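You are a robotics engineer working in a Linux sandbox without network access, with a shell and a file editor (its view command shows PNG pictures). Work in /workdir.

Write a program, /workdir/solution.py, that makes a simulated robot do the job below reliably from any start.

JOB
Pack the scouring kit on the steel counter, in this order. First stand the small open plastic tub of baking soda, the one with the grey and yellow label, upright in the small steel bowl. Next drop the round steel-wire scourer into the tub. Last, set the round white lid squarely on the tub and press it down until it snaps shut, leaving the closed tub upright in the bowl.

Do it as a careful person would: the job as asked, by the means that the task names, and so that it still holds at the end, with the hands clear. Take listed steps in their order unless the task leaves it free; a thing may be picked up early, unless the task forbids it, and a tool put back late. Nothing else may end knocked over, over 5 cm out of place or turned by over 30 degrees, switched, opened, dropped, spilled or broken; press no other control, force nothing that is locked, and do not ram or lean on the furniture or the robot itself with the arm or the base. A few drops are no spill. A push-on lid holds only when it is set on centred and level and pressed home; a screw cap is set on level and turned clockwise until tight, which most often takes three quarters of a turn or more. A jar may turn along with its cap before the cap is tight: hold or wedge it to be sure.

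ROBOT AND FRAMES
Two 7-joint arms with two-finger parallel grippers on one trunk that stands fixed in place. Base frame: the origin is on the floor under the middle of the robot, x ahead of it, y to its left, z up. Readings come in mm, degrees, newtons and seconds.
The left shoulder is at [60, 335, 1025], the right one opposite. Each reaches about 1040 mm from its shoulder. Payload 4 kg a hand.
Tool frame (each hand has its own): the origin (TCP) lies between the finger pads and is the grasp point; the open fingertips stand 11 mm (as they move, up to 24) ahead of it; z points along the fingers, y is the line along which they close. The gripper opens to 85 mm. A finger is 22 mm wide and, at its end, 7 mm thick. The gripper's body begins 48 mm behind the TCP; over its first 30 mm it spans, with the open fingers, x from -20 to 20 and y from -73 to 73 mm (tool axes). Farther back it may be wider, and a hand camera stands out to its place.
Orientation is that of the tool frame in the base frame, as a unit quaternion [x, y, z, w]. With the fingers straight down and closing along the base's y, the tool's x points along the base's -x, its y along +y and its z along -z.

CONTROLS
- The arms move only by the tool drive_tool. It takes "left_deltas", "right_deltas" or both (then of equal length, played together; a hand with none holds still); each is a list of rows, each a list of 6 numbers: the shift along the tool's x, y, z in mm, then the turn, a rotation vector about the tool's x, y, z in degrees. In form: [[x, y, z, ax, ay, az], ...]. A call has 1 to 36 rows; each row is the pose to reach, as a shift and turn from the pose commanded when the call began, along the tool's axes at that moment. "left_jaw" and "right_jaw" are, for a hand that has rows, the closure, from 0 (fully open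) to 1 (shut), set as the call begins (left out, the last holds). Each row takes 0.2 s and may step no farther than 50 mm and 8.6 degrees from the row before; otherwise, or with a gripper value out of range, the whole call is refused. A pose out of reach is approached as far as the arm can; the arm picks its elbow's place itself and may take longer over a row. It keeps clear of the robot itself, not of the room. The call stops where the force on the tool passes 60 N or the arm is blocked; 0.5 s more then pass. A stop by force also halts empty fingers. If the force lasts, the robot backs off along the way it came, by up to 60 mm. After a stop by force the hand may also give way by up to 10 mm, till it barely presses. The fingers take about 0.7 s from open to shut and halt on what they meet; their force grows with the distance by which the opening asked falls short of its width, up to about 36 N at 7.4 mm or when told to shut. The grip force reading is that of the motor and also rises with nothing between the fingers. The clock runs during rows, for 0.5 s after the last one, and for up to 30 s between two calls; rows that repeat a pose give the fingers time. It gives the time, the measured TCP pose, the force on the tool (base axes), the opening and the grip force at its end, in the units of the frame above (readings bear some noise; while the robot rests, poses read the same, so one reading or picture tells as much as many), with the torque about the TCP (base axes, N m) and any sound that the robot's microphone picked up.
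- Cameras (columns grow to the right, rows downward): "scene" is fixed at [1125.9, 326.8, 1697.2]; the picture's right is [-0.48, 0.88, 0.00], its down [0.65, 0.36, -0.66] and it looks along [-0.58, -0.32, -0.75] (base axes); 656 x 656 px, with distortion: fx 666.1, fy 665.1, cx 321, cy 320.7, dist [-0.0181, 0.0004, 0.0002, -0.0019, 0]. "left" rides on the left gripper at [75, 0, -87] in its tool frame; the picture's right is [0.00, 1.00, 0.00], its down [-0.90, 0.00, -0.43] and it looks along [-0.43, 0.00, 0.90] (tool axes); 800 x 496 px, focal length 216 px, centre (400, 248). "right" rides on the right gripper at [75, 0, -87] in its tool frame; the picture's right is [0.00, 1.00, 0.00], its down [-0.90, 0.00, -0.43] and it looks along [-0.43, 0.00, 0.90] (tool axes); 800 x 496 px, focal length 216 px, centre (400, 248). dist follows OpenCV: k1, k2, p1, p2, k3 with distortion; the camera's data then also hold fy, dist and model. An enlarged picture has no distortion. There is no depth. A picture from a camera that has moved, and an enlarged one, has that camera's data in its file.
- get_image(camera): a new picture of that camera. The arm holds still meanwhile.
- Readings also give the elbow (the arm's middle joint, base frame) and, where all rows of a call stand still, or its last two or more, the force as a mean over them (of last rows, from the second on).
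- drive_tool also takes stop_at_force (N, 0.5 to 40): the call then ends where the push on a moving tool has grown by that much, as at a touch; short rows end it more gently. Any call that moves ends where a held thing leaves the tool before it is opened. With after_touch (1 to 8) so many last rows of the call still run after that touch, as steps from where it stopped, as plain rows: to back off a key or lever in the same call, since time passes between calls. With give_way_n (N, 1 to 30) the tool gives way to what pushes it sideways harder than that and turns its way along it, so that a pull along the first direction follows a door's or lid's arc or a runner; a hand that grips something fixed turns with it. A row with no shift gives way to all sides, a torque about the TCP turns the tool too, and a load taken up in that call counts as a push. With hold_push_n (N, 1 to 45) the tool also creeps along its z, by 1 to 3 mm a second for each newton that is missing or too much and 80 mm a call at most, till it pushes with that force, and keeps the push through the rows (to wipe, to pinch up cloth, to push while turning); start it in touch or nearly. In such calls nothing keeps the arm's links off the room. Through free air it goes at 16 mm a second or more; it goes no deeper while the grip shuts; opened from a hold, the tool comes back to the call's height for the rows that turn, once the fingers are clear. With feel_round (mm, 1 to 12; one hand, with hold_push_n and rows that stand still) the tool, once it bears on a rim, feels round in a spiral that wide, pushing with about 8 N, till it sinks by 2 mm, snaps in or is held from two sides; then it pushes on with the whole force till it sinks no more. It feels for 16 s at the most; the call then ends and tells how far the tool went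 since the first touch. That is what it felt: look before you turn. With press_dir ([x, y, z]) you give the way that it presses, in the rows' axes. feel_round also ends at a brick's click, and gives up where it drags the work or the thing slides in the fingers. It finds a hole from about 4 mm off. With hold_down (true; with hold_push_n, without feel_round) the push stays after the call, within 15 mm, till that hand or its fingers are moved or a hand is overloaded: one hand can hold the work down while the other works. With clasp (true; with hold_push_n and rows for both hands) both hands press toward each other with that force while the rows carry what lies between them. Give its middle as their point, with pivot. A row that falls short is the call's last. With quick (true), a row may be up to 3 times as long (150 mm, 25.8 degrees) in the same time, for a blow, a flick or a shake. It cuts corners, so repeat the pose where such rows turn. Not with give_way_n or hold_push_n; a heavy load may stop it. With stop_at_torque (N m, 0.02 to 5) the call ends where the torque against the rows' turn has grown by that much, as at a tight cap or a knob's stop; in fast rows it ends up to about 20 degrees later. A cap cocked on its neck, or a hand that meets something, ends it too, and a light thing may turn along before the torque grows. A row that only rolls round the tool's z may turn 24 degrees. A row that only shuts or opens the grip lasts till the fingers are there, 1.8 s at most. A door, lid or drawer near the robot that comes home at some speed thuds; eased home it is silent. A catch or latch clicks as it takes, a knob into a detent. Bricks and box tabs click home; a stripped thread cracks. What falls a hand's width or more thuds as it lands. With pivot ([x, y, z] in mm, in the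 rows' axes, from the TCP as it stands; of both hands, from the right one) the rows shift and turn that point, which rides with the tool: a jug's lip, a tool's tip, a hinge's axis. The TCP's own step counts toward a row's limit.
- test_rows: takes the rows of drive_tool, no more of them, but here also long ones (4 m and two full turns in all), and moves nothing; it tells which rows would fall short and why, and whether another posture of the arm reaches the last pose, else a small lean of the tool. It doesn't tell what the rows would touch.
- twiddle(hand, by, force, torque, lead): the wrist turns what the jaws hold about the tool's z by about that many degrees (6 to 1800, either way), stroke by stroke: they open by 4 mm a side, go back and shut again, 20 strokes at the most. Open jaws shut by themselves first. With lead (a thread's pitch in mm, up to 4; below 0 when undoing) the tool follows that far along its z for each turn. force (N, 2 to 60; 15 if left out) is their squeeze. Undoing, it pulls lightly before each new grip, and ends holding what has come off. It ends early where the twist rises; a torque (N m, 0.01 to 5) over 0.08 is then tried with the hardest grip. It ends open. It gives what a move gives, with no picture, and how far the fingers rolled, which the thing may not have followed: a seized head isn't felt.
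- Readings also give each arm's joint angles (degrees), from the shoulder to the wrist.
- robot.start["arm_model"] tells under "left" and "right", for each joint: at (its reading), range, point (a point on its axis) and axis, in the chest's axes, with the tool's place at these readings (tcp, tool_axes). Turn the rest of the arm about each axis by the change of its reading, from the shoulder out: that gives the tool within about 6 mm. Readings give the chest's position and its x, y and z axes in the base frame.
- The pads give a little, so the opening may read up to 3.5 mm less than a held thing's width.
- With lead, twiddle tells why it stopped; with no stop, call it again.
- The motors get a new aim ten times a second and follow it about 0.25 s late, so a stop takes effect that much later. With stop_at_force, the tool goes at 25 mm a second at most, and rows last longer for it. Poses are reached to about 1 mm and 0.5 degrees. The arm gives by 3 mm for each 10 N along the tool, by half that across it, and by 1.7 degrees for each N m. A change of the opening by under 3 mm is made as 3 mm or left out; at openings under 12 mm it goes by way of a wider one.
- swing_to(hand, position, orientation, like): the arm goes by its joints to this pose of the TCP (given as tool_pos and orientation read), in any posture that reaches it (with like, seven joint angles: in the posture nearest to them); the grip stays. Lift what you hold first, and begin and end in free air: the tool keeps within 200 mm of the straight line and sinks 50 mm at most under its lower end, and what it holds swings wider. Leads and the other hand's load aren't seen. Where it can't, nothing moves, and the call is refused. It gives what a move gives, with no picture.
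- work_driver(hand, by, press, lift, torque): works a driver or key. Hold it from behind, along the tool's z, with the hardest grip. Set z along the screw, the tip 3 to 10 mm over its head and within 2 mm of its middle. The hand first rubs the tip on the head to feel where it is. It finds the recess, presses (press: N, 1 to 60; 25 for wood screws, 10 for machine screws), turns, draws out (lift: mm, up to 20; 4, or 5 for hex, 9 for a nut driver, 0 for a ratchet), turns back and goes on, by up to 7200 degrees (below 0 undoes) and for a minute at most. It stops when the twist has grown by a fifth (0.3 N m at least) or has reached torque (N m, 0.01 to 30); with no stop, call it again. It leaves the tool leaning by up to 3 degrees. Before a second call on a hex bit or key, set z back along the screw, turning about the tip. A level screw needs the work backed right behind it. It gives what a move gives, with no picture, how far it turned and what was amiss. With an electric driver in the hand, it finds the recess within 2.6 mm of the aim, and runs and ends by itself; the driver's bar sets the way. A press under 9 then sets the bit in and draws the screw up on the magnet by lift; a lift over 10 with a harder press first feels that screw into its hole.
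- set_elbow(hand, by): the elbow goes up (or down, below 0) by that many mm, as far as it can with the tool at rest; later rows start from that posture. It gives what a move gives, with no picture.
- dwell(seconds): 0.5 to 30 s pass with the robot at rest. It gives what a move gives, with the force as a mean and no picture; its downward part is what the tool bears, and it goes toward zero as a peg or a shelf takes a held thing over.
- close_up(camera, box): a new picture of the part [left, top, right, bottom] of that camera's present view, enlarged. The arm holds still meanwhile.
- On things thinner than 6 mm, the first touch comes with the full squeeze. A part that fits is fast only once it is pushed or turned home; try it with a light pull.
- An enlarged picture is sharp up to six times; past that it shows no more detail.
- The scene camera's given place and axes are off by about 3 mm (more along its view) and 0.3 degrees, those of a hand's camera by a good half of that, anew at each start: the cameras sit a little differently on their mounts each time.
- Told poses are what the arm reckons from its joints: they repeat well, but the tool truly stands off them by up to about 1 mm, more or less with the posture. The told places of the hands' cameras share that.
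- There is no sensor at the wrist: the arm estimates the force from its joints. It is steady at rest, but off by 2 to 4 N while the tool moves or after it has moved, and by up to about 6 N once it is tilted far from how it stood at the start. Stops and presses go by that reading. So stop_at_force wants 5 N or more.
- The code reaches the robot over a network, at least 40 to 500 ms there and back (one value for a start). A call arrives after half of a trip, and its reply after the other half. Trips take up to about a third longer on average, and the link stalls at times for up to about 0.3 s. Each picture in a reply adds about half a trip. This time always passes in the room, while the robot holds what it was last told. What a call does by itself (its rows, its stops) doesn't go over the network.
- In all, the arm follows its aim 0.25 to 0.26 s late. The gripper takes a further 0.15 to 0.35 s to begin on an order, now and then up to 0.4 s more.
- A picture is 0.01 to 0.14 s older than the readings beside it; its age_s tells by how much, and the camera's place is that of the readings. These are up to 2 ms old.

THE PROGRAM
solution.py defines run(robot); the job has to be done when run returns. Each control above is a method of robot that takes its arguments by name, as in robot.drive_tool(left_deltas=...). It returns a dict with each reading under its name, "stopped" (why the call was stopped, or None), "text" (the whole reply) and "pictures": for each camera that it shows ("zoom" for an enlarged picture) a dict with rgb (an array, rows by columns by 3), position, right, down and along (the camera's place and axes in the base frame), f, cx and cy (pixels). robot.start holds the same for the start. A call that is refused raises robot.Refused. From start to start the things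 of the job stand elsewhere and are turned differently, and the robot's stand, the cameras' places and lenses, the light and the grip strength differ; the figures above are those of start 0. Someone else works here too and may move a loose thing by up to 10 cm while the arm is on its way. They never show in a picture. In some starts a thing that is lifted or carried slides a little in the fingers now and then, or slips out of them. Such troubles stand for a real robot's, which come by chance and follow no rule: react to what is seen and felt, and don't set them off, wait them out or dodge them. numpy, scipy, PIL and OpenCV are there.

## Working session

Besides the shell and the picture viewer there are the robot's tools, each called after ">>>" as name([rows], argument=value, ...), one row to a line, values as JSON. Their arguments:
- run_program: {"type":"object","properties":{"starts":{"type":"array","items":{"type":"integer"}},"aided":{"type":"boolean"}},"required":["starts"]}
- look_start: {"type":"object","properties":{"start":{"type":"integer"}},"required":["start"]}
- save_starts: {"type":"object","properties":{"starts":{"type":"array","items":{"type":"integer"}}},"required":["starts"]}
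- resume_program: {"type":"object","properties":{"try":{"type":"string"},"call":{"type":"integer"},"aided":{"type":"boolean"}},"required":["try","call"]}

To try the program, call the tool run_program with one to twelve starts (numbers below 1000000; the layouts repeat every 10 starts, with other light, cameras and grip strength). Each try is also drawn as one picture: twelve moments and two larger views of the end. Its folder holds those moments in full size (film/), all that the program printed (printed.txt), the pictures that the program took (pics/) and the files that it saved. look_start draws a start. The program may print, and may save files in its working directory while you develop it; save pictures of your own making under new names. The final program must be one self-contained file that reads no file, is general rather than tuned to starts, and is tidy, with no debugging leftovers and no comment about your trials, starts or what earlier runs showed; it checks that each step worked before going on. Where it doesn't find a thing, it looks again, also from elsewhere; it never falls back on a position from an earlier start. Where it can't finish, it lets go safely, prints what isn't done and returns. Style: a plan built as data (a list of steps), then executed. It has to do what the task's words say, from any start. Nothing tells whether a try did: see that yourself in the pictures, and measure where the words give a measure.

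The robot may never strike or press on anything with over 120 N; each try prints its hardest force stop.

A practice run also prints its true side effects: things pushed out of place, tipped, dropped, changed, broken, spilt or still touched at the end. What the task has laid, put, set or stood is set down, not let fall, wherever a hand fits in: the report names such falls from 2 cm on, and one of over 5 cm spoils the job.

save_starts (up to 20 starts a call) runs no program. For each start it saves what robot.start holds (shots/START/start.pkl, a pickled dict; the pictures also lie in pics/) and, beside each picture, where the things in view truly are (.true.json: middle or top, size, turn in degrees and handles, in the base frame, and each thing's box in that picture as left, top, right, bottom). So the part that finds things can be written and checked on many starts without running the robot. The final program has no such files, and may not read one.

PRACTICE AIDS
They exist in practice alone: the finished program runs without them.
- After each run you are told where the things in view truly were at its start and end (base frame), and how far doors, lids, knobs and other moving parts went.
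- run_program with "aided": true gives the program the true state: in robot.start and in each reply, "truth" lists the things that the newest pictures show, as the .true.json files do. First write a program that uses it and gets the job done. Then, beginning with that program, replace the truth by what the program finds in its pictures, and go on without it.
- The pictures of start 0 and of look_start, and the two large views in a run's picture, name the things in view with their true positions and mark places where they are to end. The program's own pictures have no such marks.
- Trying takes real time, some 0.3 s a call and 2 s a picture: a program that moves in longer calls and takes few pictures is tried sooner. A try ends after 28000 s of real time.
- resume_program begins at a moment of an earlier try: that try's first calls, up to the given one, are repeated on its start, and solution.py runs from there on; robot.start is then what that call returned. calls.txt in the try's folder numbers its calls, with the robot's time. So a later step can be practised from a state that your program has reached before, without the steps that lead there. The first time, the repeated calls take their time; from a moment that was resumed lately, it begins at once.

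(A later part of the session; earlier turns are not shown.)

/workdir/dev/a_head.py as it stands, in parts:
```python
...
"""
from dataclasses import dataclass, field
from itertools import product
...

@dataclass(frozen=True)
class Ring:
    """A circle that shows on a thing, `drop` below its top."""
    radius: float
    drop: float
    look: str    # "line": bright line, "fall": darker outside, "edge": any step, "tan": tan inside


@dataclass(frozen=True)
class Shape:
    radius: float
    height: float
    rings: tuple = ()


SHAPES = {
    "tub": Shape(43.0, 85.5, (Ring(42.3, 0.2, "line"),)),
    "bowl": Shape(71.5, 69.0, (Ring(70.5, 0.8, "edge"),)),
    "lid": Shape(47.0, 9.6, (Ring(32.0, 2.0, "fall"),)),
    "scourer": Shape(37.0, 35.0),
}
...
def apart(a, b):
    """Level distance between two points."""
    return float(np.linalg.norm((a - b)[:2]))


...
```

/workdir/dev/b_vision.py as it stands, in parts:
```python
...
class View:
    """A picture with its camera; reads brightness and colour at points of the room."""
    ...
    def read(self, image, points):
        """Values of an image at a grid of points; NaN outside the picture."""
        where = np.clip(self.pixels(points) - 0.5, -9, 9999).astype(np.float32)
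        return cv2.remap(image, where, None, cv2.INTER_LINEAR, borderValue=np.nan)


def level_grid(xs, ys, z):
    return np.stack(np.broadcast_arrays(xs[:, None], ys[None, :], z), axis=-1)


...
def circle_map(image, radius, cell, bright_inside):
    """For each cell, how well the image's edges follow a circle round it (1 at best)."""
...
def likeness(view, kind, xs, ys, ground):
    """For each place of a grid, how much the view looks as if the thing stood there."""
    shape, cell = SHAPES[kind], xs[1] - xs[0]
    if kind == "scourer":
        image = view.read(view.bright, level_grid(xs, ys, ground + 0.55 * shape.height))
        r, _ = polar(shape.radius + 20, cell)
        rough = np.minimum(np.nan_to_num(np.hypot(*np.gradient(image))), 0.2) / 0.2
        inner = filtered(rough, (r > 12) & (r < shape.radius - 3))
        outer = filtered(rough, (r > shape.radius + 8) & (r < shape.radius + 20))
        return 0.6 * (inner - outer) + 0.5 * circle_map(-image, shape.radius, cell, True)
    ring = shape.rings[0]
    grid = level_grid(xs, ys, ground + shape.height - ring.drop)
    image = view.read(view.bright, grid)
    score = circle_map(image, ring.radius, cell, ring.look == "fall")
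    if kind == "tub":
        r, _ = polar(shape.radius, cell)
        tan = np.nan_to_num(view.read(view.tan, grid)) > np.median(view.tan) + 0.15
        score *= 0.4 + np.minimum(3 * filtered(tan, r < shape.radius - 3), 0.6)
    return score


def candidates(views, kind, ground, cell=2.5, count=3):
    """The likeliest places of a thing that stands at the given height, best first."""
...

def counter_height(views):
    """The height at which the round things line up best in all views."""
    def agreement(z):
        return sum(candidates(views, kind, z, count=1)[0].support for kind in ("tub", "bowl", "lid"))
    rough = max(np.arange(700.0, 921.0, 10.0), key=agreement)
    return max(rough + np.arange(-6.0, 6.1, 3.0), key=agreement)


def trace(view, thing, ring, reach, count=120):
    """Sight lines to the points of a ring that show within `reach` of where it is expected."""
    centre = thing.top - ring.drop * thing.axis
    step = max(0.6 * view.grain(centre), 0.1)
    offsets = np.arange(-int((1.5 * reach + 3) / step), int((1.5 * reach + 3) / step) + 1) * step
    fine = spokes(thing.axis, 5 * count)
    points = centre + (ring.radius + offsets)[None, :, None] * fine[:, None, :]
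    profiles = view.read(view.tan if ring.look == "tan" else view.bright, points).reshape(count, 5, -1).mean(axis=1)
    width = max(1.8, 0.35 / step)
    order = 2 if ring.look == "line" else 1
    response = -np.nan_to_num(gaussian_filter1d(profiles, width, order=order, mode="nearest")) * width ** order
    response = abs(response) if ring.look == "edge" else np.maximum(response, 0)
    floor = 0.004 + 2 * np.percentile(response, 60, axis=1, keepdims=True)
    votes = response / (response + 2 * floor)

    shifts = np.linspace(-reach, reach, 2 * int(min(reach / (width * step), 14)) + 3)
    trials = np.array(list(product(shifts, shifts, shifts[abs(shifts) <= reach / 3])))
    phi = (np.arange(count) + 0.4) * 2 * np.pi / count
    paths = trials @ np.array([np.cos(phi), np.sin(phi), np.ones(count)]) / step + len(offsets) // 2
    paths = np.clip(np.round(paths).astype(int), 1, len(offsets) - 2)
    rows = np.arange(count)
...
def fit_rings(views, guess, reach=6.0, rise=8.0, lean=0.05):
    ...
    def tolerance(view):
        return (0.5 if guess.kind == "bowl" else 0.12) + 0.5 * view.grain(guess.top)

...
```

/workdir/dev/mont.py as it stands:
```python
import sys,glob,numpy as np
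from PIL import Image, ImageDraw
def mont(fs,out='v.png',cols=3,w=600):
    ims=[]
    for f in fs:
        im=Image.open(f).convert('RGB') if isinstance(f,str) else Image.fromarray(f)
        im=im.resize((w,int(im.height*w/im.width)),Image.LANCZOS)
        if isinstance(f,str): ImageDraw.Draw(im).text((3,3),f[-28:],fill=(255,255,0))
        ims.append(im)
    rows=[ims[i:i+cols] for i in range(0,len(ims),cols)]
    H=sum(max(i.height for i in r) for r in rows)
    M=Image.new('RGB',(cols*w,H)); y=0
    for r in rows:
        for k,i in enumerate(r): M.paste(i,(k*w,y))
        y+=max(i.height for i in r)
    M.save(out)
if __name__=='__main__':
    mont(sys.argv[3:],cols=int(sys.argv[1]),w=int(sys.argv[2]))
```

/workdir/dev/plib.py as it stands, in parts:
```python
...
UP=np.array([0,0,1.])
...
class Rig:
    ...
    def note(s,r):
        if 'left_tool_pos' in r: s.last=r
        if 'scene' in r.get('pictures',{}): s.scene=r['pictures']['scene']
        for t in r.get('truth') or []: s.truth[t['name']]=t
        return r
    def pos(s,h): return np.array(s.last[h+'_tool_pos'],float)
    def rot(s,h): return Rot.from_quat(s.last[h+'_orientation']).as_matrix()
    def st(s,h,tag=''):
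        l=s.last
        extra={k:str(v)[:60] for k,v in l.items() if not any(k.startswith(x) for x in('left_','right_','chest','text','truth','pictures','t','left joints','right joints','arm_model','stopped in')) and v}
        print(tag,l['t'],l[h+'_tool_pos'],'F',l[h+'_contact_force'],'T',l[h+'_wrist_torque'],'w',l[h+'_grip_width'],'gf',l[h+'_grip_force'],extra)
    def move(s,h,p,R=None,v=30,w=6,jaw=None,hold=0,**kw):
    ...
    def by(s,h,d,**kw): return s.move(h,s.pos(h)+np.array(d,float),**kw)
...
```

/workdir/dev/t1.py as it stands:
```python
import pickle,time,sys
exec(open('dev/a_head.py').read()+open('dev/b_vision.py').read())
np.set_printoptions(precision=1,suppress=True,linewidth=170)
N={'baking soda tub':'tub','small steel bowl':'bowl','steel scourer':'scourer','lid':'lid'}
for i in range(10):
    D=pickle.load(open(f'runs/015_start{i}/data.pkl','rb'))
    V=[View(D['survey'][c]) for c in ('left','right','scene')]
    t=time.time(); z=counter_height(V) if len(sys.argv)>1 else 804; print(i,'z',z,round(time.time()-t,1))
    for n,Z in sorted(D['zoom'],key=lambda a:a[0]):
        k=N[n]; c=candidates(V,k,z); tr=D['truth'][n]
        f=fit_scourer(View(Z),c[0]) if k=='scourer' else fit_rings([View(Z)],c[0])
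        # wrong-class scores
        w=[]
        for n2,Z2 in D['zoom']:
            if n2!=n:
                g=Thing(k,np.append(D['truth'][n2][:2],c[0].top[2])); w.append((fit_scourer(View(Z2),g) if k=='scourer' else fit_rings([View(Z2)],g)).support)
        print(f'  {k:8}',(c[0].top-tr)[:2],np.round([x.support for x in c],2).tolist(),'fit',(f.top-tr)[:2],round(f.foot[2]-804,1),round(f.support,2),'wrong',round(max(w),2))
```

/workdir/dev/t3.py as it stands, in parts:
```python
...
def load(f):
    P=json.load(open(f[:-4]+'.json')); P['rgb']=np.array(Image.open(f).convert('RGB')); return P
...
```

>>> run_program(starts=[0], aided=true)

```text
start 0: the program ran to its end; ended at 47 s after 28 calls; force stops 0; side effects: none; picture: runs/016_start0/film.png
truly, at the start (base frame, mm): baking soda tub middle [787.0, -154.0, 847.0], turned -60.0 degrees; small steel bowl middle [851.0, 103.0, 839.0], turned -41.0 degrees; steel scourer middle [667.0, -2.0, 822.0], turned 145.0 degrees; lid middle [675.0, 300.0, 809.0], turned -90.0 degrees
truly, at the end (base frame, mm): baking soda tub middle [791.0, -156.0, 847.0], turned -61.0 degrees; small steel bowl middle [851.0, 103.0, 839.0], turned -41.0 degrees; steel scourer middle [667.0, -2.0, 822.0], turned 145.0 degrees; lid middle [792.0, -156.0, 892.0], turned -112.0 degrees; bench scraper middle [733.0, -530.0, 816.0], turned 177.0 degrees
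 7.9 [643.6, 306.2, 1000.1] F [1.2, -0.1, -2.2] T [0.45, -0.03, 0.02] w 85.1 gf 0.0 {}
[-32.6, 25.6, -35.8, 125.1, 4.0, -24.7, 14.8]
grip 14.5 [653.9, 304.8, 821.3] F [0.6, 0.1, 1.3] T [0.34, -0.02, 0.06] w 85.1 gf 32.4 {}
     lid {'centre': [678.0, 300.0, 939.0], 'yaw': -90.0, 'tilt': 0, 'foot_top_z': [934.0, 943.0]}
rel [ 2.   0.2 27.1]
     lid {'centre': [784.0, -154.0, 931.0], 'yaw': -113.0, 'tilt': 0, 'foot_top_z': [926.0, 936.0]}
      tub {'centre': [787.0, -154.0, 847.0], 'yaw': -60.0, 'tilt': 0, 'foot_top_z': [804.0, 890.0]}
     lid {'centre': [788.0, -154.0, 905.0], 'yaw': -113.0, 'tilt': 0, 'foot_top_z': [900.0, 910.0]}
touch 30.4 [767.5, -139.7, 906.8] F [0.7, 0.5, 0.7] T [0.22, 0.25, 0.08] w 84.8 gf 32.5 {'stopped': 'stopped in row 16 (left hand): the force on the tool changed'}
     lid {'centre': [788.0, -154.0, 894.0], 'yaw': -113.0, 'tilt': 0, 'foot_top_z': [889.0, 899.0]}
      tub {'centre': [787.0, -154.0, 847.0], 'yaw': -60.0, 'tilt': 0, 'foot_top_z': [804.0, 890.0]}
push8 33.5 [768.0, -140.1, 906.6] F [-1.2, 2.3, 8.0] T [0.12, 0.28, 0.04] w 84.8 gf 32.4 {}
     lid {'centre': [789.0, -154.0, 894.0], 'yaw': -113.0, 'tilt': 1, 'foot_top_z': [888.0, 899.0]}
t: 33.5
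push15 36.1 [768.9, -140.2, 906.4] F [-3.6, 4.3, 14.9] T [0.04, 0.33, 0.07] w 84.8 gf 32.4 {}
     lid {'centre': [790.0, -154.0, 894.0], 'yaw': -113.0, 'tilt': 1, 'foot_top_z': [888.0, 899.0]}
t: 36.1
push25 38.8 [769.9, -140.5, 906.2] F [-6.7, 6.0, 25.4] T [-0.21, 0.28, 0.14] w 84.8 gf 32.5 {}
     lid {'centre': [791.0, -155.0, 894.0], 'yaw': -113.0, 'tilt': 1, 'foot_top_z': [887.0, 900.0]}
t: 38.8
push40 42.0 [772.4, -141.9, 901.6] F [-0.6, 1.2, 0.3] T [0.32, 0.09, 0.13] w 85.5 gf 35.3 {'stopped': 'stopped in row 10 (left hand): the arm was blocked; the comm', 'stops so far': '1'}
     lid {'centre': [794.0, -156.0, 893.0], 'yaw': -112.0, 'tilt': 5, 'foot_top_z': [882.0, 903.0]}
t: 42.0
open 44.5 [773.0, -141.7, 901.7] F [0.5, -0.6, -1.4] T [0.37, 0.1, 0.21] w 85.5 gf 0.2 {'stops so far': '1'}
     lid {'centre': [794.0, -156.0, 893.0], 'yaw': -113.0, 'tilt': 6, 'foot_top_z': [882.0, 904.0]}
     lid {'centre': [792.0, -156.0, 892.0], 'yaw': -112.0, 'tilt': 5, 'foot_top_z': [882.0, 902.0]}
      tub {'centre': [791.0, -156.0, 847.0], 'yaw': -61.0, 'tilt': 0, 'foot_top_z': [804.0, 890.0]}
```

```bash
cd /workdir; cat runs/016_start0/calls.txt | cut -c1-150; ls runs/016_start0/pics/*.png; python3 dev/mont.py 3 520 $(ls runs/016_start0/pics/*zoom.png | tail -7)
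```

```text
1 0.1 s get_image
2 7.9 s swing_to
3 8.0 s get_image
4 10.1 s drive_tool
5 11.3 s drive_tool
6 12.9 s drive_tool
7 14.5 s drive_tool
8 16.9 s drive_tool
9 17.1 s close_up
10 24.1 s drive_tool
11 24.3 s get_image
12 24.4 s get_image
13 26.1 s drive_tool
14 26.2 s close_up
15 26.4 s close_up
16 30.4 s drive_tool
17 30.5 s close_up
18 30.9 s close_up
19 33.5 s drive_tool
20 36.1 s drive_tool
21 38.8 s drive_tool
22 42.0 s drive_tool
23 42.2 s close_up
24 42.4 s close_up
25 44.5 s drive_tool
26 45.3 s drive_tool
27 46.4 s drive_tool
28 46.5 s close_up
runs/016_start0/pics/000_left.png
runs/016_start0/pics/000_right.png
runs/016_start0/pics/000_scene.png
runs/016_start0/pics/001_scene.png
runs/016_start0/pics/004_scene.png
runs/016_start0/pics/011_zoom.png
runs/016_start0/pics/014_left.png
runs/016_start0/pics/015_scene.png
runs/016_start0/pics/017_zoom.png
runs/016_start0/pics/018_zoom.png
runs/016_start0/pics/021_zoom.png
runs/016_start0/pics/022_zoom.png
runs/016_start0/pics/029_zoom.png
runs/016_start0/pics/030_zoom.png
runs/016_start0/pics/034_zoom.png
```

View /workdir/v.png

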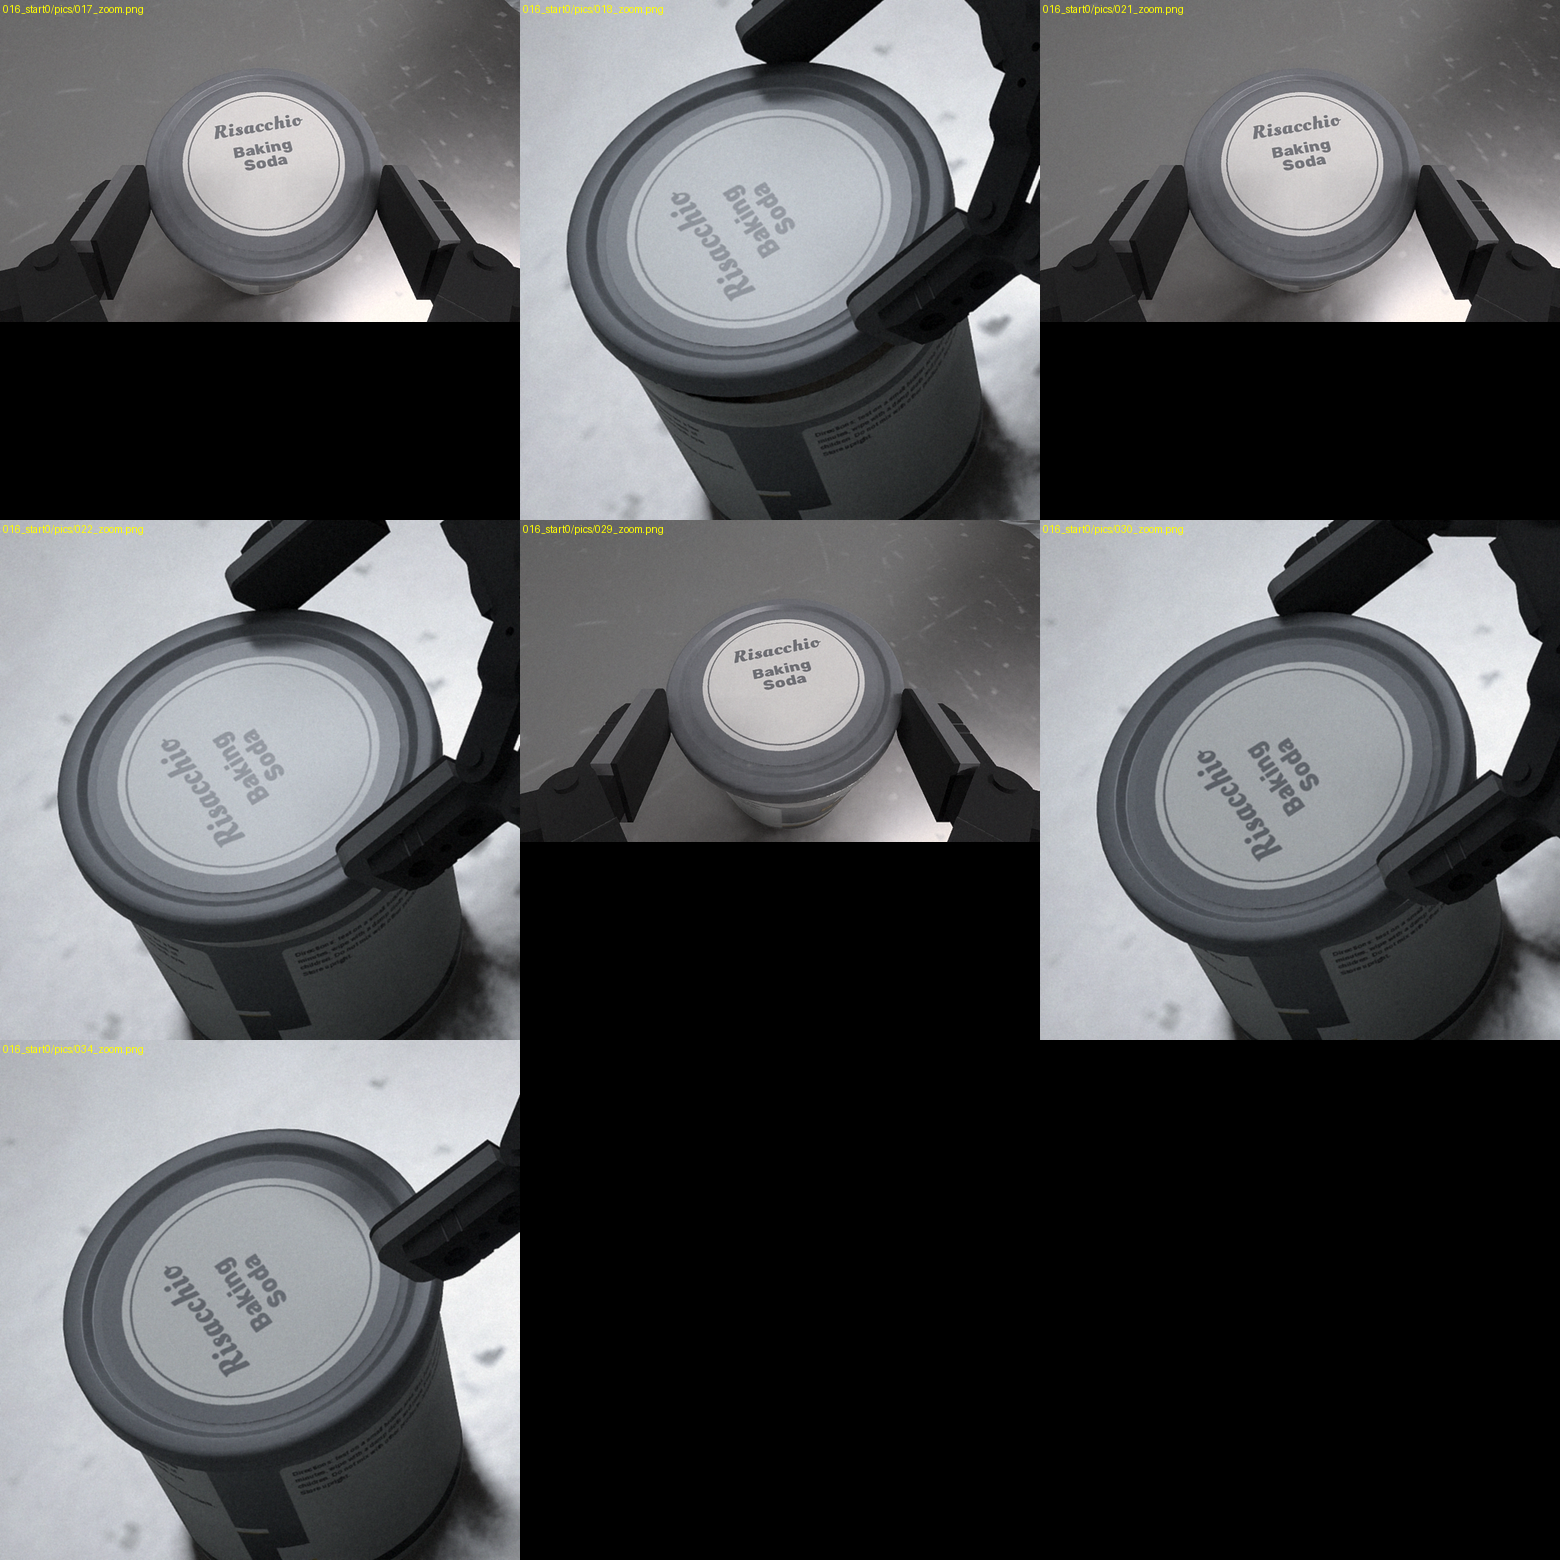

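```bash
cd /workdir; cat > dev/p12.py <<'EOF'
def run(robot):
    g=Rig(robot); h='left'
    def T(n):
        t=g.truth[n]; return np.array(t['centre'])
    def show(n):
        print('    ',n[-4:],{k:v for k,v in g.truth[n].items() if k not in('box','name','corners','size')})
    TUB,BOWL,SC='baking soda tub','small steel bowl','steel scourer'
    p0=g.pos(h); R=g.rot(h); print(p0)
    for dx,dy in [(-.7,0),(-1.4,0),(-2.1,0),(-3,0),(-1.2,.8),(-1.2,-.8),(-1.2,1.6),(-1.2,-1.6)]:
        g.move(h,p0+[dx,dy,-7],R); g.move(h,p0+[dx,dy,-7],R)
        g.move(h,p0+[dx,dy,-20],R,v=0.7,stop_at_force=5); print(dx,dy,g.pos(h)-p0,g.last['left_contact_force'],g.last['stopped'] is not None); show('lid')
        g.by(h,[0,0,10])
    g.move(h,p0+[1,0,-9],R)
    d=[float(x) for x in g.rot(h).T@-UP]
    g.note(robot.drive_tool(left_deltas=[[0]*6]*10,hold_push_n=20,press_dir=d,feel_round=4)); g.st(h,'feel'); show('lid'); show(TUB); print(g.last['text'][:600].split('\nleft_tool')[0])
EOF
cat dev/plib.py dev/p12.py > solution.py
```

```text
(no output)
```

>>> resume_program(try="runs/016_start0", call=13, aided=true)

```text
start 0: the program ran to its end; ended at 87 s after 34 calls; force stops 0; side effects: tub/cap is still touched; picture: runs/017_start0/film.png
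truly, at the start (base frame, mm): baking soda tub middle [787.0, -154.0, 847.0], turned -60.0 degrees; small steel bowl middle [851.0, 103.0, 839.0], turned -41.0 degrees; steel scourer middle [667.0, -2.0, 822.0], turned 145.0 degrees; lid middle [675.0, 300.0, 809.0], turned -90.0 degrees
truly, at the end (base frame, mm): baking soda tub middle [787.0, -154.0, 847.0], turned -61.0 degrees; small steel bowl middle [851.0, 103.0, 839.0], turned -41.0 degrees; steel scourer middle [667.0, -2.0, 822.0], turned 145.0 degrees; lid middle [787.0, -154.0, 889.0], turned -113.0 degrees; bench scraper middle [733.0, -530.0, 816.0], turned 177.0 degrees
[ 767.2 -140.3  917.6]
-0.7 0 [  0.    0.2 -11.2] [2.1, 0.6, -0.2] True
     lid {'centre': [788.0, -154.0, 894.0], 'yaw': -113.0, 'tilt': 0, 'foot_top_z': [889.0, 899.0]}
-1.4 0 [ -1.4  -0.1 -10.9] [1.0, 0.7, 0.5] True
     lid {'centre': [786.0, -155.0, 894.0], 'yaw': -113.0, 'tilt': 0, 'foot_top_z': [889.0, 899.0]}
-2.1 0 [ -1.2   0.1 -15.2] [-0.2, -0.5, 3.5] False
     lid {'centre': [787.0, -154.0, 890.0], 'yaw': -113.0, 'tilt': 0, 'foot_top_z': [885.0, 895.0]}
-3 0 [ -1.8   0.3 -10.6] [-0.5, -0.8, 1.3] True
     lid {'centre': [786.0, -154.0, 894.0], 'yaw': -113.0, 'tilt': 0, 'foot_top_z': [889.0, 899.0]}
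-1.2 0.8 [ -1.4   0.7 -15. ] [0.7, 1.0, 0.8] True
     lid {'centre': [787.0, -154.0, 890.0], 'yaw': -113.0, 'tilt': 0, 'foot_top_z': [885.0, 894.0]}
-1.2 -0.8 [ -1.   -1.5 -10.7] [1.0, 0.0, 0.2] True
     lid {'centre': [787.0, -156.0, 894.0], 'yaw': -113.0, 'tilt': 0, 'foot_top_z': [889.0, 899.0]}
-1.2 1.6 [ -1.7   1.1 -15. ] [0.7, 0.7, 0.9] True
     lid {'centre': [787.0, -154.0, 890.0], 'yaw': -113.0, 'tilt': 0, 'foot_top_z': [885.0, 895.0]}
-1.2 -1.6 [ -1.4  -2.  -10.5] [1.0, 0.9, 0.2] True
     lid {'centre': [787.0, -156.0, 894.0], 'yaw': -113.0, 'tilt': 0, 'foot_top_z': [889.0, 899.0]}
feel 86.5 [765.4, -138.9, 901.2] F [0.6, -0.1, -0.2] T [0.49, 0.01, 0.22] w 84.2 gf 20.9 {'stopped': 'stopped in row 10 (left hand): it sank and bears again, or i', 'heard': 'snap'}
     lid {'centre': [787.0, -154.0, 889.0], 'yaw': -113.0, 'tilt': 0, 'foot_top_z': [884.0, 893.0]}
      tub {'centre': [787.0, -154.0, 847.0], 'yaw': -61.0, 'tilt': 0, 'foot_top_z': [804.0, 890.0]}
t: 86.5
```

```bash
cd /workdir
cat dev/t2.py; python3 - <<'EOF'
import pickle
exec(open('dev/a_head.py').read()+open('dev/b_vision.py').read())
ims=[]
for i in range(10):
    D=pickle.load(open(f'runs/015_start{i}/data.pkl','rb'))
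    Z=dict(D['zoom'])['small steel bowl']
    ims.append(cv2.resize(Z['rgb'][:,150:650],(300,298),interpolation=cv2.INTER_AREA))
cv2.imwrite('v.png',np.vstack([np.hstack(ims[:5]),np.hstack(ims[5:])])[...,::-1])
EOF
```

```text
import pickle,time,sys
exec(open('dev/a_head.py').read()+open('dev/b_vision.py').read())
rows=[]
def unwrap(Z,top,r0,r1):
    V=View(Z); rr=np.arange(r0,r1,0.1); sp=spokes(UP,560)
    im=V.read(Z['rgb'].astype(np.float32),top+rr[:,None,None]*sp[None])
    im=np.nan_to_num(im).astype(np.uint8).copy()
    for r in range(int(np.ceil(r0/5))*5,int(r1),5):
        y=int((r-r0)*10); im[y,:14]=(255,0,0); cv2.putText(im,str(r),(16,y+4),0,0.35,(255,255,0))
    return im
for i in (0,1,4,8):
    D=pickle.load(open(f'runs/015_start{i}/data.pkl','rb')); Z=dict(D['zoom']); T=D['truth']
    a=unwrap(Z['small steel bowl'],np.append(T['small steel bowl'][:2],872.5),60,77)
    l=fit_rings([View(Z['lid'])],Thing('lid',np.append(T['lid'][:2],813.6)),rise=0.01)
    b=unwrap(Z['lid'],l.top-2*UP,26,43)
    t=fit_rings([View(Z['baking soda tub'])],Thing('tub',np.append(T['baking soda tub'][:2],889.5)),rise=0.01)
    c=unwrap(Z['baking soda tub'],t.top,33,50)
    rows.append(np.hstack([a,b,c]))
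cv2.imwrite('v.png',np.vstack(rows)[...,::-1])
```

View /workdir/v.png

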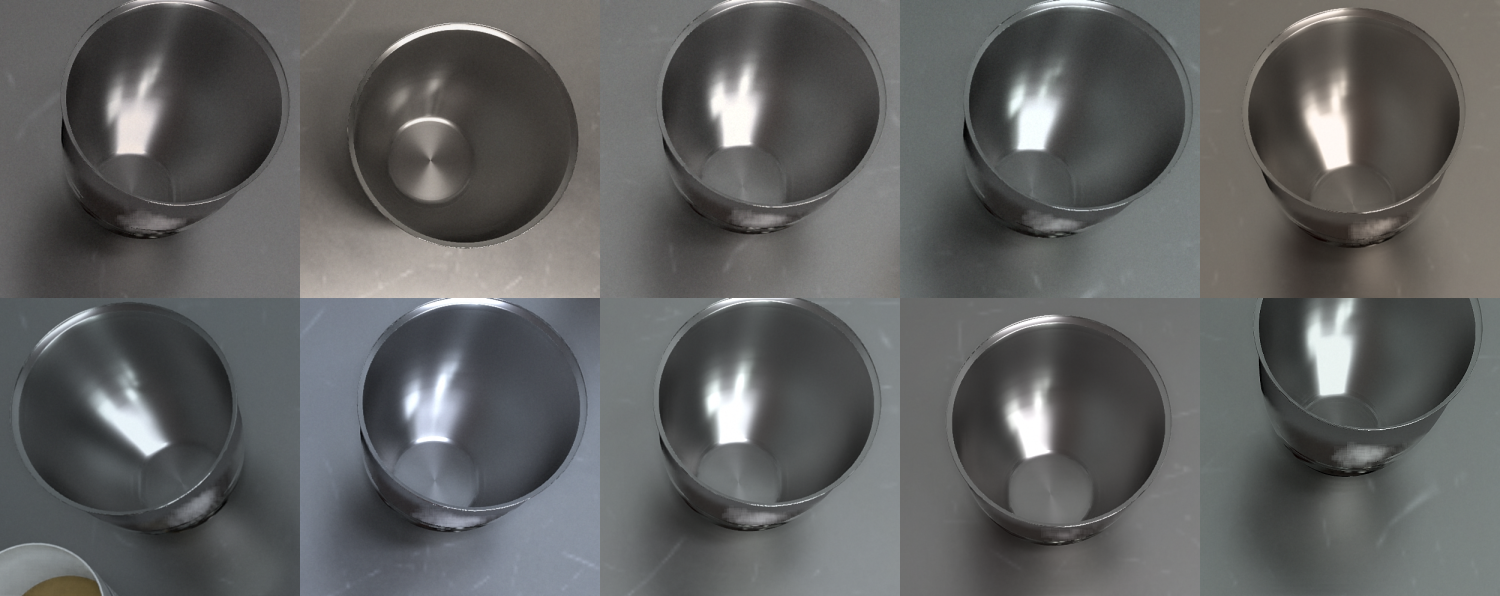

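```bash
cd /workdir; python3 - <<'EOF'
import re
a=open('dev/a_head.py').read()
a=a.replace('''    look: str    # "line": bright line, "fall": darker outside, "edge": any step, "tan": tan inside''','''    order: int    # 1: a step in brightness, 2: a thin line
    sign: int     # +1: bright inside or a bright line, -1: the reverse''')
a=a.replace('Ring(42.3, 0.2, "line")','Ring(42.3, 0.2, 2, +1)').replace('Ring(70.5, 0.8, "edge")','Ring(67.0, 1.5, 1, -1)').replace('(Ring(32.0, 2.0, "fall"),)','(Ring(32.0, 2.0, 1, +1),)')
open('dev/a_head.py','w').write(a)
b=open('dev/b_vision.py').read()
b=b.replace('score = circle_map(image, ring.radius, cell, ring.look == "fall")','score = circle_map(image * ring.sign, ring.radius, cell, ring.order == 1)')
b=b.replace('view.read(view.tan if ring.look == "tan" else view.bright, points)','view.read(view.bright, points)')
b=b.replace('''    order = 2 if ring.look == "line" else 1
    response = -np.nan_to_num(gaussian_filter1d(profiles, width, order=order, mode="nearest")) * width ** order
    response = abs(response) if ring.look == "edge" else np.maximum(response, 0)
''','''    response = np.nan_to_num(gaussian_filter1d(profiles, width, order=ring.order, mode="nearest"))
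    response = np.maximum(-ring.sign * response * width ** ring.order, 0)
''')
open('dev/b_vision.py','w').write(b)
EOF
python3 dev/t1.py | grep bowl
```

```text
  bowl     [-1. -3.] [1.690000057220459, 0.3799999952316284, 0.3799999952316284] fit [-2.7  0.4] 1.8 0.94 wrong 0.2
  bowl     [ 1.  -0.5] [1.6100000143051147, 0.4300000071525574, 0.3499999940395355] fit [-1.   5.4] 3.0 0.91 wrong 0.16
  bowl     [ 7.  -8.5] [1.100000023841858, 0.38999998569488525, 0.3700000047683716] fit [ 0.3 -1.4] 5.3 0.88 wrong 0.14
  bowl     [0. 0.] [1.340000033378601, 0.4699999988079071, 0.41999998688697815] fit [-2.8  0.8] 3.9 0.89 wrong 0.18
  bowl     [-5. -5.] [1.0299999713897705, 0.4099999964237213, 0.3499999940395355] fit [-4.8 -0.8] -3.6 0.82 wrong 0.09
  bowl     [ 2.  -1.5] [1.6299999952316284, 0.4300000071525574, 0.4300000071525574] fit [-0.4 -1. ] -0.7 0.86 wrong 0.21
  bowl     [ 1.5 -2. ] [1.2300000190734863, 0.46000000834465027, 0.38999998569488525] fit [-5.5  1.7] 8.2 0.74 wrong 0.13
  bowl     [2. 0.] [1.5, 0.38999998569488525, 0.3499999940395355] fit [-2.4  1.2] 4.6 0.88 wrong 0.1
  bowl     [-4.5 -3. ] [0.699999988079071, 0.3799999952316284, 0.3700000047683716] fit [-4.5 -0.8] -4.2 0.9 wrong 0.17
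  bowl     [-0.5  6.5] [0.550000011920929, 0.38999998569488525, 0.3799999952316284] fit [-5.8  2.3] 4.9 0.56 wrong 0.17
```

```bash
cd /workdir; cat > dev/t4.py <<'EOF'
import pickle,time,sys
exec(open('dev/a_head.py').read()+open('dev/b_vision.py').read())
np.set_printoptions(precision=2,suppress=True,linewidth=170)
DS=[pickle.load(open(f'runs/015_start{i}/data.pkl','rb')) for i in range(10)]
for name,fn in dict(u69=lambda im,c:circle_map(im,69,c,False),u705=lambda im,c:circle_map(im,70.5,c,False),
     mix=lambda im,c:0.6*circle_map(im,69.5,c,False)+0.5*circle_map(-im,67,c,True)).items():
    def likeness(view,kind,xs,ys,ground):
        return fn(view.read(view.bright,level_grid(xs,ys,ground+68)),xs[1]-xs[0])
    out=[]
    for D in DS:
        V=[View(D['survey'][c]) for c in ('left','right','scene')]
        c=candidates(V,'bowl',804); out.append(f"{apart(c[0].top,D['truth']['small steel bowl']):.0f}:{c[0].support:.2f}/{c[1].support:.2f}")
    print(name,*out)
EOF
python3 dev/t4.py
```

```text
u69 3:1.93/0.23 2:1.22/0.44 6:1.36/0.25 2:1.68/0.25 8:1.66/0.21 2:1.76/0.35 2:1.83/0.23 3:1.56/0.24 2:1.17/0.26 7:1.02/0.20
u705 3:1.88/0.24 5:1.22/0.41 6:1.24/0.26 0:1.52/0.24 9:1.58/0.21 2:1.74/0.33 2:1.76/0.24 3:1.40/0.24 2:1.11/0.24 7:0.97/0.21
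mix 3:2.07/0.23 1:1.54/0.29 6:1.26/0.27 0:1.70/0.29 7:1.48/0.35 2:1.95/0.29 2:1.77/0.34 3:1.69/0.34 4:1.02/0.28 7:0.91/0.28
```

```bash
cd /workdir; python3 - <<'EOF'
import pickle,glob,numpy as np
np.set_printoptions(precision=1,suppress=True,linewidth=170)
for i in range(0,20,2):
    s=pickle.load(open(f'shots/{i}/start.pkl','rb'))
    m=s['arm_model']; P=s['pictures']
    print(i,s['chest position'],np.array(m['left']['point'][1]),np.array(m['right']['point'][1]),np.array(m['left']['axis'][0]),np.array(m['right']['axis'][0]),'scene',np.array(P['scene']['position']),P['scene']['f'],P['left']['f'],P['right']['f'],s['left_tool_pos'],s['right_tool_pos'])
print(s.keys()); print(m['left']); print(m['right']['at'],m['right']['axis'])
print({k:v for k,v in P['left'].items() if k!='rgb'})
EOF
grep -h "joint" runs/015_start0/printed.txt; head -3 runs/015_start0/printed.txt; head -3 runs/014_start0/printed.txt
```

```text
0 [0.0, -0.1, 1024.9] [ 60.  335.4   0. ] [  62.9 -334.5    0. ] [ 0.  0. -1.] [0. 0. 1.] scene [1125.9  326.8 1697.2] 666.1 215.7 215.7 [423.9, 177.6, 1126.7] [331.1, -179.2, 1208.9]
2 [-0.1, 0.2, 1024.7] [ 59.8 335.4   0. ] [  59.8 -335.4    0. ] [ 0.  0. -1.] [0. 0. 1.] scene [ 710.4 -656.  1676.8] 698.4 215.7 215.7 [410.9, 205.6, 1152.0] [434.4, -151.5, 1110.9]
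4 [0.1, 0.1, 1024.9] [ 57.9 334.9   0. ] [  59.8 -335.4    0. ] [ 0.  0. -1.] [0. 0. 1.] scene [1013.8  719.4 1487.7] 750.6 215.7 215.7 [399.9, 226.5, 1139.4] [430.8, -159.1, 1111.8]
6 [-0.0, -0.1, 1024.7] [ 61.3 335.2   0. ] [  61.9 -335.     0. ] [ 0.  0. -1.] [0. 0. 1.] scene [1171.6  523.4 1607.3] 677.5 215.7 215.7 [345.0, 151.2, 1163.6] [339.4, -162.5, 1167.7]
8 [-0.1, 0.1, 1024.8] [ 62.9 334.6   0. ] [  63.  -334.5    0. ] [ 0.  0. -1.] [0. 0. 1.] scene [ 761.4 -681.9 1506.6] 705.0 215.7 215.7 [356.2, 120.6, 1158.6] [331.2, -179.6, 1198.3]
10 [-0.1, 0.0, 1024.8] [ 60.6 335.3   0. ] [  57.9 -335.     0. ] [ 0.  0. -1.] [0. 0. 1.] scene [1020.  -461.6 1597.5] 663.0 215.7 215.7 [442.4, 126.3, 1118.7] [412.5, -203.1, 1151.2]
12 [0.0, -0.1, 1024.9] [ 62.1 334.9   0. ] [  58.5 -335.2    0. ] [ 0.  0. -1.] [0. 0. 1.] scene [ 946.8  632.6 1530.6] 632.6 215.7 215.7 [335.8, 168.6, 1172.8] [418.0, -190.6, 1142.4]
14 [0.1, 0.2, 1024.6] [ 59.8 335.4   0. ] [  62.7 -334.6    0. ] [ 0.  0. -1.] [0. 0. 1.] scene [ 873.1  550.1 1723.2] 605.2 215.7 215.7 [376.0, 265.0, 1163.8] [353.9, -127.5, 1198.9]
16 [-0.1, -0.0, 1024.9] [ 61.8 335.1   0. ] [  62.6 -334.7    0. ] [ 0.  0. -1.] [0. 0. 1.] scene [ 122.7  614.9 1427.9] 678.3 215.7 215.7 [337.2, 166.8, 1206.0] [360.6, -107.0, 1143.9]
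18 [0.1, -0.0, 1024.9] [ 60.6 335.3   0. ] [  55.8 -333.3    0. ] [ 0.  0. -1.] [0. 0. 1.] scene [ 725.1  713.  1467.7] 626.0 215.7 215.7 [440.6, 131.5, 1080.6] [382.9, -255.5, 1145.9]
dict_keys(['stopped', 'text', 't', 'left_tool_pos', 'left_orientation', 'left_contact_force', 'left_wrist_torque', 'left_grip_width', 'left_grip_force', 'left_joint angles', 'left_elbow', 'right_tool_pos', 'right_orientation', 'right_contact_force', 'right_wrist_torque', 'right_grip_width', 'right_grip_force', 'right_joint angles', 'right_elbow', 'chest position', 'chest axes', 'pictures', 'arm_model'])
{'at': [6.37, 18.76, -30.12, 80.13, 9.37, 83.55, 143.83], 'range': [[-175.0, 175.0], [-126.0, 126.0], [-175.0, 175.0], [2.0, 145.0], [-175.0, 175.0], [-117.0, 117.0], [-175.0, 175.0]], 'point': [[60.0, 330.0, -128.4], [60.6, 335.3, 0.0], [128.5, 334.2, 199.2], [192.2, 321.5, 399.4], [355.7, 194.0, 377.2], [440.5, 131.7, 365.4], [440.5, 131.5, 197.9]], 'axis': [[0.0, 0.0, -1.0], [0.111, 0.9938, 0.0], [0.3196, -0.0357, 0.9469], [0.5682, 0.8069, -0.1614], [0.8019, -0.587, -0.1117], [0.5907, 0.8069, 0.0004], [0.0008, -0.0001, -1.0]], 'slides': [False, False, False, False, False, False, False], 'tcp': [440.6, 131.5, 55.9], 'tool_axes': [[-1.0, 0.0007, -0.0008], [0.0007, 1.0, -0.0001], [0.0008, -0.0001, -1.0]]}
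[-51.65, 22.71, -94.17, 84.32, 22.9, 96.8, 139.94] [[0.0, 0.0, 1.0], [0.7843, 0.6204, 0.0], [-0.2395, 0.3028, -0.9225], [-0.6278, 0.6764, 0.3851], [-0.7606, -0.6381, -0.1192], [-0.6426, 0.7662, -0.0014], [-0.0015, 0.0005, 1.0]]
{'position': array([ 365.1,  132.3, 1168. ]), 'right': array([0., 1., 0.]), 'down': array([ 0.9, -0. ,  0.4]), 'along': array([ 0.4,  0. , -0.9]), 'f': 215.7, 'cx': 400.0, 'cy': 248.0, 'age_s': 0.044}
[-30.1, -19.5, -23.6, 108.3, -12.1, 60.1, 9.0] [1.1, -17.3, -5.1, 108.6, 2.1, 59.0, -7.0] [ 399.9  299.6 1149.7] [ 400.6 -299.7 1150.5]
24.0 -24.0 -29.0 26 4 81.5 21.0
18.0 -22.0 -23.0 27 9 77.5 0.7
15.0 -19.0 -16.0 26 4 82.5 17.1
```

```bash
cd /workdir; python3 - <<'EOF'
a=open('dev/a_head.py').read()
old=a[a.index('@dataclass(frozen=True)\nclass Shape'):a.index('@dataclass\nclass Thing')]
new='''@dataclass(frozen=True)
class Shape:
    radius: float
    height: float
    enough: float          # the support that a fit needs to be believed
    outline: Ring = None   # what shows from afar
    rings: tuple = ()      # what shows in an enlarged picture


TUB_RIM = Ring(42.3, 0.2, 2, +1)
LID_LABEL = Ring(32.0, 2.0, 1, +1)
SHAPES = {
    "tub": Shape(43.0, 85.5, 0.45, TUB_RIM, (TUB_RIM,)),
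    "bowl": Shape(71.5, 69.0, 0.40, Ring(69.0, 1.0, 2, +1), (Ring(67.0, 1.5, 1, -1),)),
    "lid": Shape(47.0, 9.6, 0.60, LID_LABEL, (LID_LABEL, Ring(29.7, 2.0, 2, -1))),
    "scourer": Shape(37.0, 35.0, 0.60),
}


'''
a=a.replace(old,new).replace('from dataclasses import dataclass, field','from dataclasses import dataclass, field, replace')
open('dev/a_head.py','w').write(a)
b=open('dev/b_vision.py').read()
b=b.replace('ring = shape.rings[0]','ring = shape.outline')
old=b[b.index('def counter_height'):b.index('def trace')]
b=b.replace(old,'''def counter_height(views):
    """Roughly, the height at which the round things line up best in all views."""
    def agreement(z):
        return sum(candidates(views, kind, z, cell=4.0, count=1)[0].support for kind in ("tub", "bowl", "lid"))
    return max(np.arange(690.0, 931.0, 12.0), key=agreement)


''')
b=b.replace('(0.5 if guess.kind == "bowl" else 0.12)','(0.3 if guess.kind == "bowl" else 0.12)')
open('dev/b_vision.py','w').write(b)
EOF
sed -i 's/np.round(\[x.support for x in c\],2).tolist()/" ".join(f"{x.support:.2f}" for x in c)/' dev/t1.py; python3 dev/t1.py z
```

```text
0 z 798.0 2.8
  tub      [ 3.  -3.5] 1.82 0.30 0.21 fit [-1.5 -2.3] -0.9 1.0 wrong 0.28
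  lid      [0. 0.] 2.79 1.06 0.63 fit [ 2.4 -0.9] -2.0 1.0 wrong 0.37
  bowl     [ 1.5 -3. ] 1.87 0.23 0.21 fit [-2.8  0.4] 1.9 0.95 wrong 0.19
  scourer  [ 3. -3.] 1.30 0.59 0.48 fit [3.5 2. ] -6.0 0.74 wrong 0.53
1 z 798.0 2.8
  tub      [3.  5.5] 1.83 0.39 0.29 fit [-4.2  1.1] 1.2 1.0 wrong 0.16
  lid      [0.  8.5] 2.62 0.75 0.59 fit [0.5 4.6] -0.5 1.0 wrong 0.28
  bowl     [-1.5  2. ] 1.37 0.42 0.23 fit [-1.1  5.4] 3.0 0.91 wrong 0.19
  scourer  [3.5 3.5] 1.62 0.45 0.43 fit [3.5 1.5] -6.0 0.82 wrong 0.54
2 z 810.0 2.8
  tub      [ 0.5 -3.5] 1.51 0.34 0.23 fit [-3.3  0. ] 3.8 1.0 wrong 0.25
  lid      [ 3.5 -7.5] 2.20 0.69 0.58 fit [ 1.2 -1.3] 20.1 0.35 wrong 0.39
  bowl     [ 2.  -3.5] 1.11 0.36 0.24 fit [ 0.3 -1.4] 5.3 0.88 wrong 0.14
  scourer  [ 5. -1.] 1.52 0.52 0.44 fit [-2.   1.5] 6.0 0.95 wrong 0.42
3 z 810.0 2.8
  tub      [-1.5  4. ] 1.44 0.35 0.26 fit [-2.  -0.7] 4.9 1.0 wrong 0.27
  lid      [-0.5 -2.5] 1.94 1.36 0.80 fit [ 0.7 -1.6] -0.1 1.0 wrong 0.3
  bowl     [-7.5  2.5] 1.45 0.27 0.21 fit [-2.9  0.8] 4.0 0.89 wrong 0.17
  scourer  [0.  2.5] 1.44 0.41 0.37 fit [0.5 1. ] 6.0 0.81 wrong 0.33
4 z 798.0 2.9
  tub      [-0.5 -2.5] 1.98 0.35 0.25 fit [-2.1 -0.4] -4.3 1.0 wrong 0.1
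  lid      [-2.5 -2.5] 2.87 0.64 0.62 fit [-0.6 -0.4] -6.5 1.0 wrong 0.4
  bowl     [-5.  -2.5] 1.84 0.23 0.19 fit [-4.  -0.8] -4.0 0.83 wrong 0.09
  scourer  [-4. -9.] 1.15 0.67 0.53 fit [4. 1.] -6.0 0.75 wrong 0.45
5 z 798.0 3.0
  tub      [5.  2.5] 1.39 0.36 0.23 fit [ 1.5 -0.1] -0.8 1.0 wrong 0.12
  lid      [4.5 0. ] 2.81 1.06 0.86 fit [-0.6 -2. ] -0.3 1.0 wrong 0.32
  bowl     [ 2.  -1.5] 1.84 0.37 0.29 fit [-0.3 -0.9] -0.8 0.77 wrong 0.19
  scourer  [0.5 2.5] 1.12 0.53 0.45 fit [ 8.  -3.5] -6.0 0.75 wrong 0.47
6 z 798.0 2.9
  tub      [-0.5 -2.5] 0.72 0.21 0.14 fit [-91.1   2.9] -1.0 0.17 wrong 0.25
  lid      [55.  32.5] 2.59 1.17 0.67 fit [54.  28.8] 1.0 1.0 wrong 0.33
  bowl     [ 4. -2.] 1.72 0.23 0.21 fit [-5.5  1.6] 8.2 0.77 wrong 0.2
  scourer  [-1.5 -3.5] 1.27 0.69 0.61 fit [10.5  7.5] -6.0 0.73 wrong 0.37
7 z 810.0 2.9
  tub      [0.5 0. ] 1.52 0.27 0.16 fit [-0.7 -1.4] 3.4 1.0 wrong 0.12
  lid      [ 1. -5.] 2.79 0.72 0.64 fit [2.2 0.5] 0.3 1.0 wrong 0.32
  bowl     [-0.5 -2.5] 1.35 0.26 0.24 fit [-2.5  1.2] 4.6 0.88 wrong 0.12
  scourer  [ 1.5 -0.5] 1.64 0.49 0.44 fit [ 1.  -1.5] 6.0 0.83 wrong 0.35
8 z 798.0 2.8
  tub      [0.5 4.5] 1.47 0.33 0.26 fit [ 1.4 -1.8] 3.5 1.0 wrong 0.18
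  lid      [2. 5.] 2.59 0.75 0.68 fit [-1.2 -0.7] -8.4 1.0 wrong 0.36
  bowl     [-2.  -0.5] 1.03 0.37 0.24 fit [-4.5 -0.8] -4.2 0.9 wrong 0.21
  scourer  [ 4. -1.] 1.37 0.42 0.37 fit [ 2. -1.] -6.0 0.92 wrong 0.4
9 z 798.0 2.4
  tub      [1.5 3.5] 1.51 0.45 0.33 fit [-3.7 -0.2] 5.4 1.0 wrong 0.13
  lid      [1. 5.] 2.41 0.59 0.55 fit [0.  0.7] -0.1 1.0 wrong 0.37
  bowl     [-3.   6.5] 1.03 0.19 0.18 fit [-3.2  1.3] 2.3 0.37 wrong 0.19
  scourer  [-3.   3.5] 1.08 0.55 0.54 fit [15.5  9. ] -6.0 0.71 wrong 0.54
```

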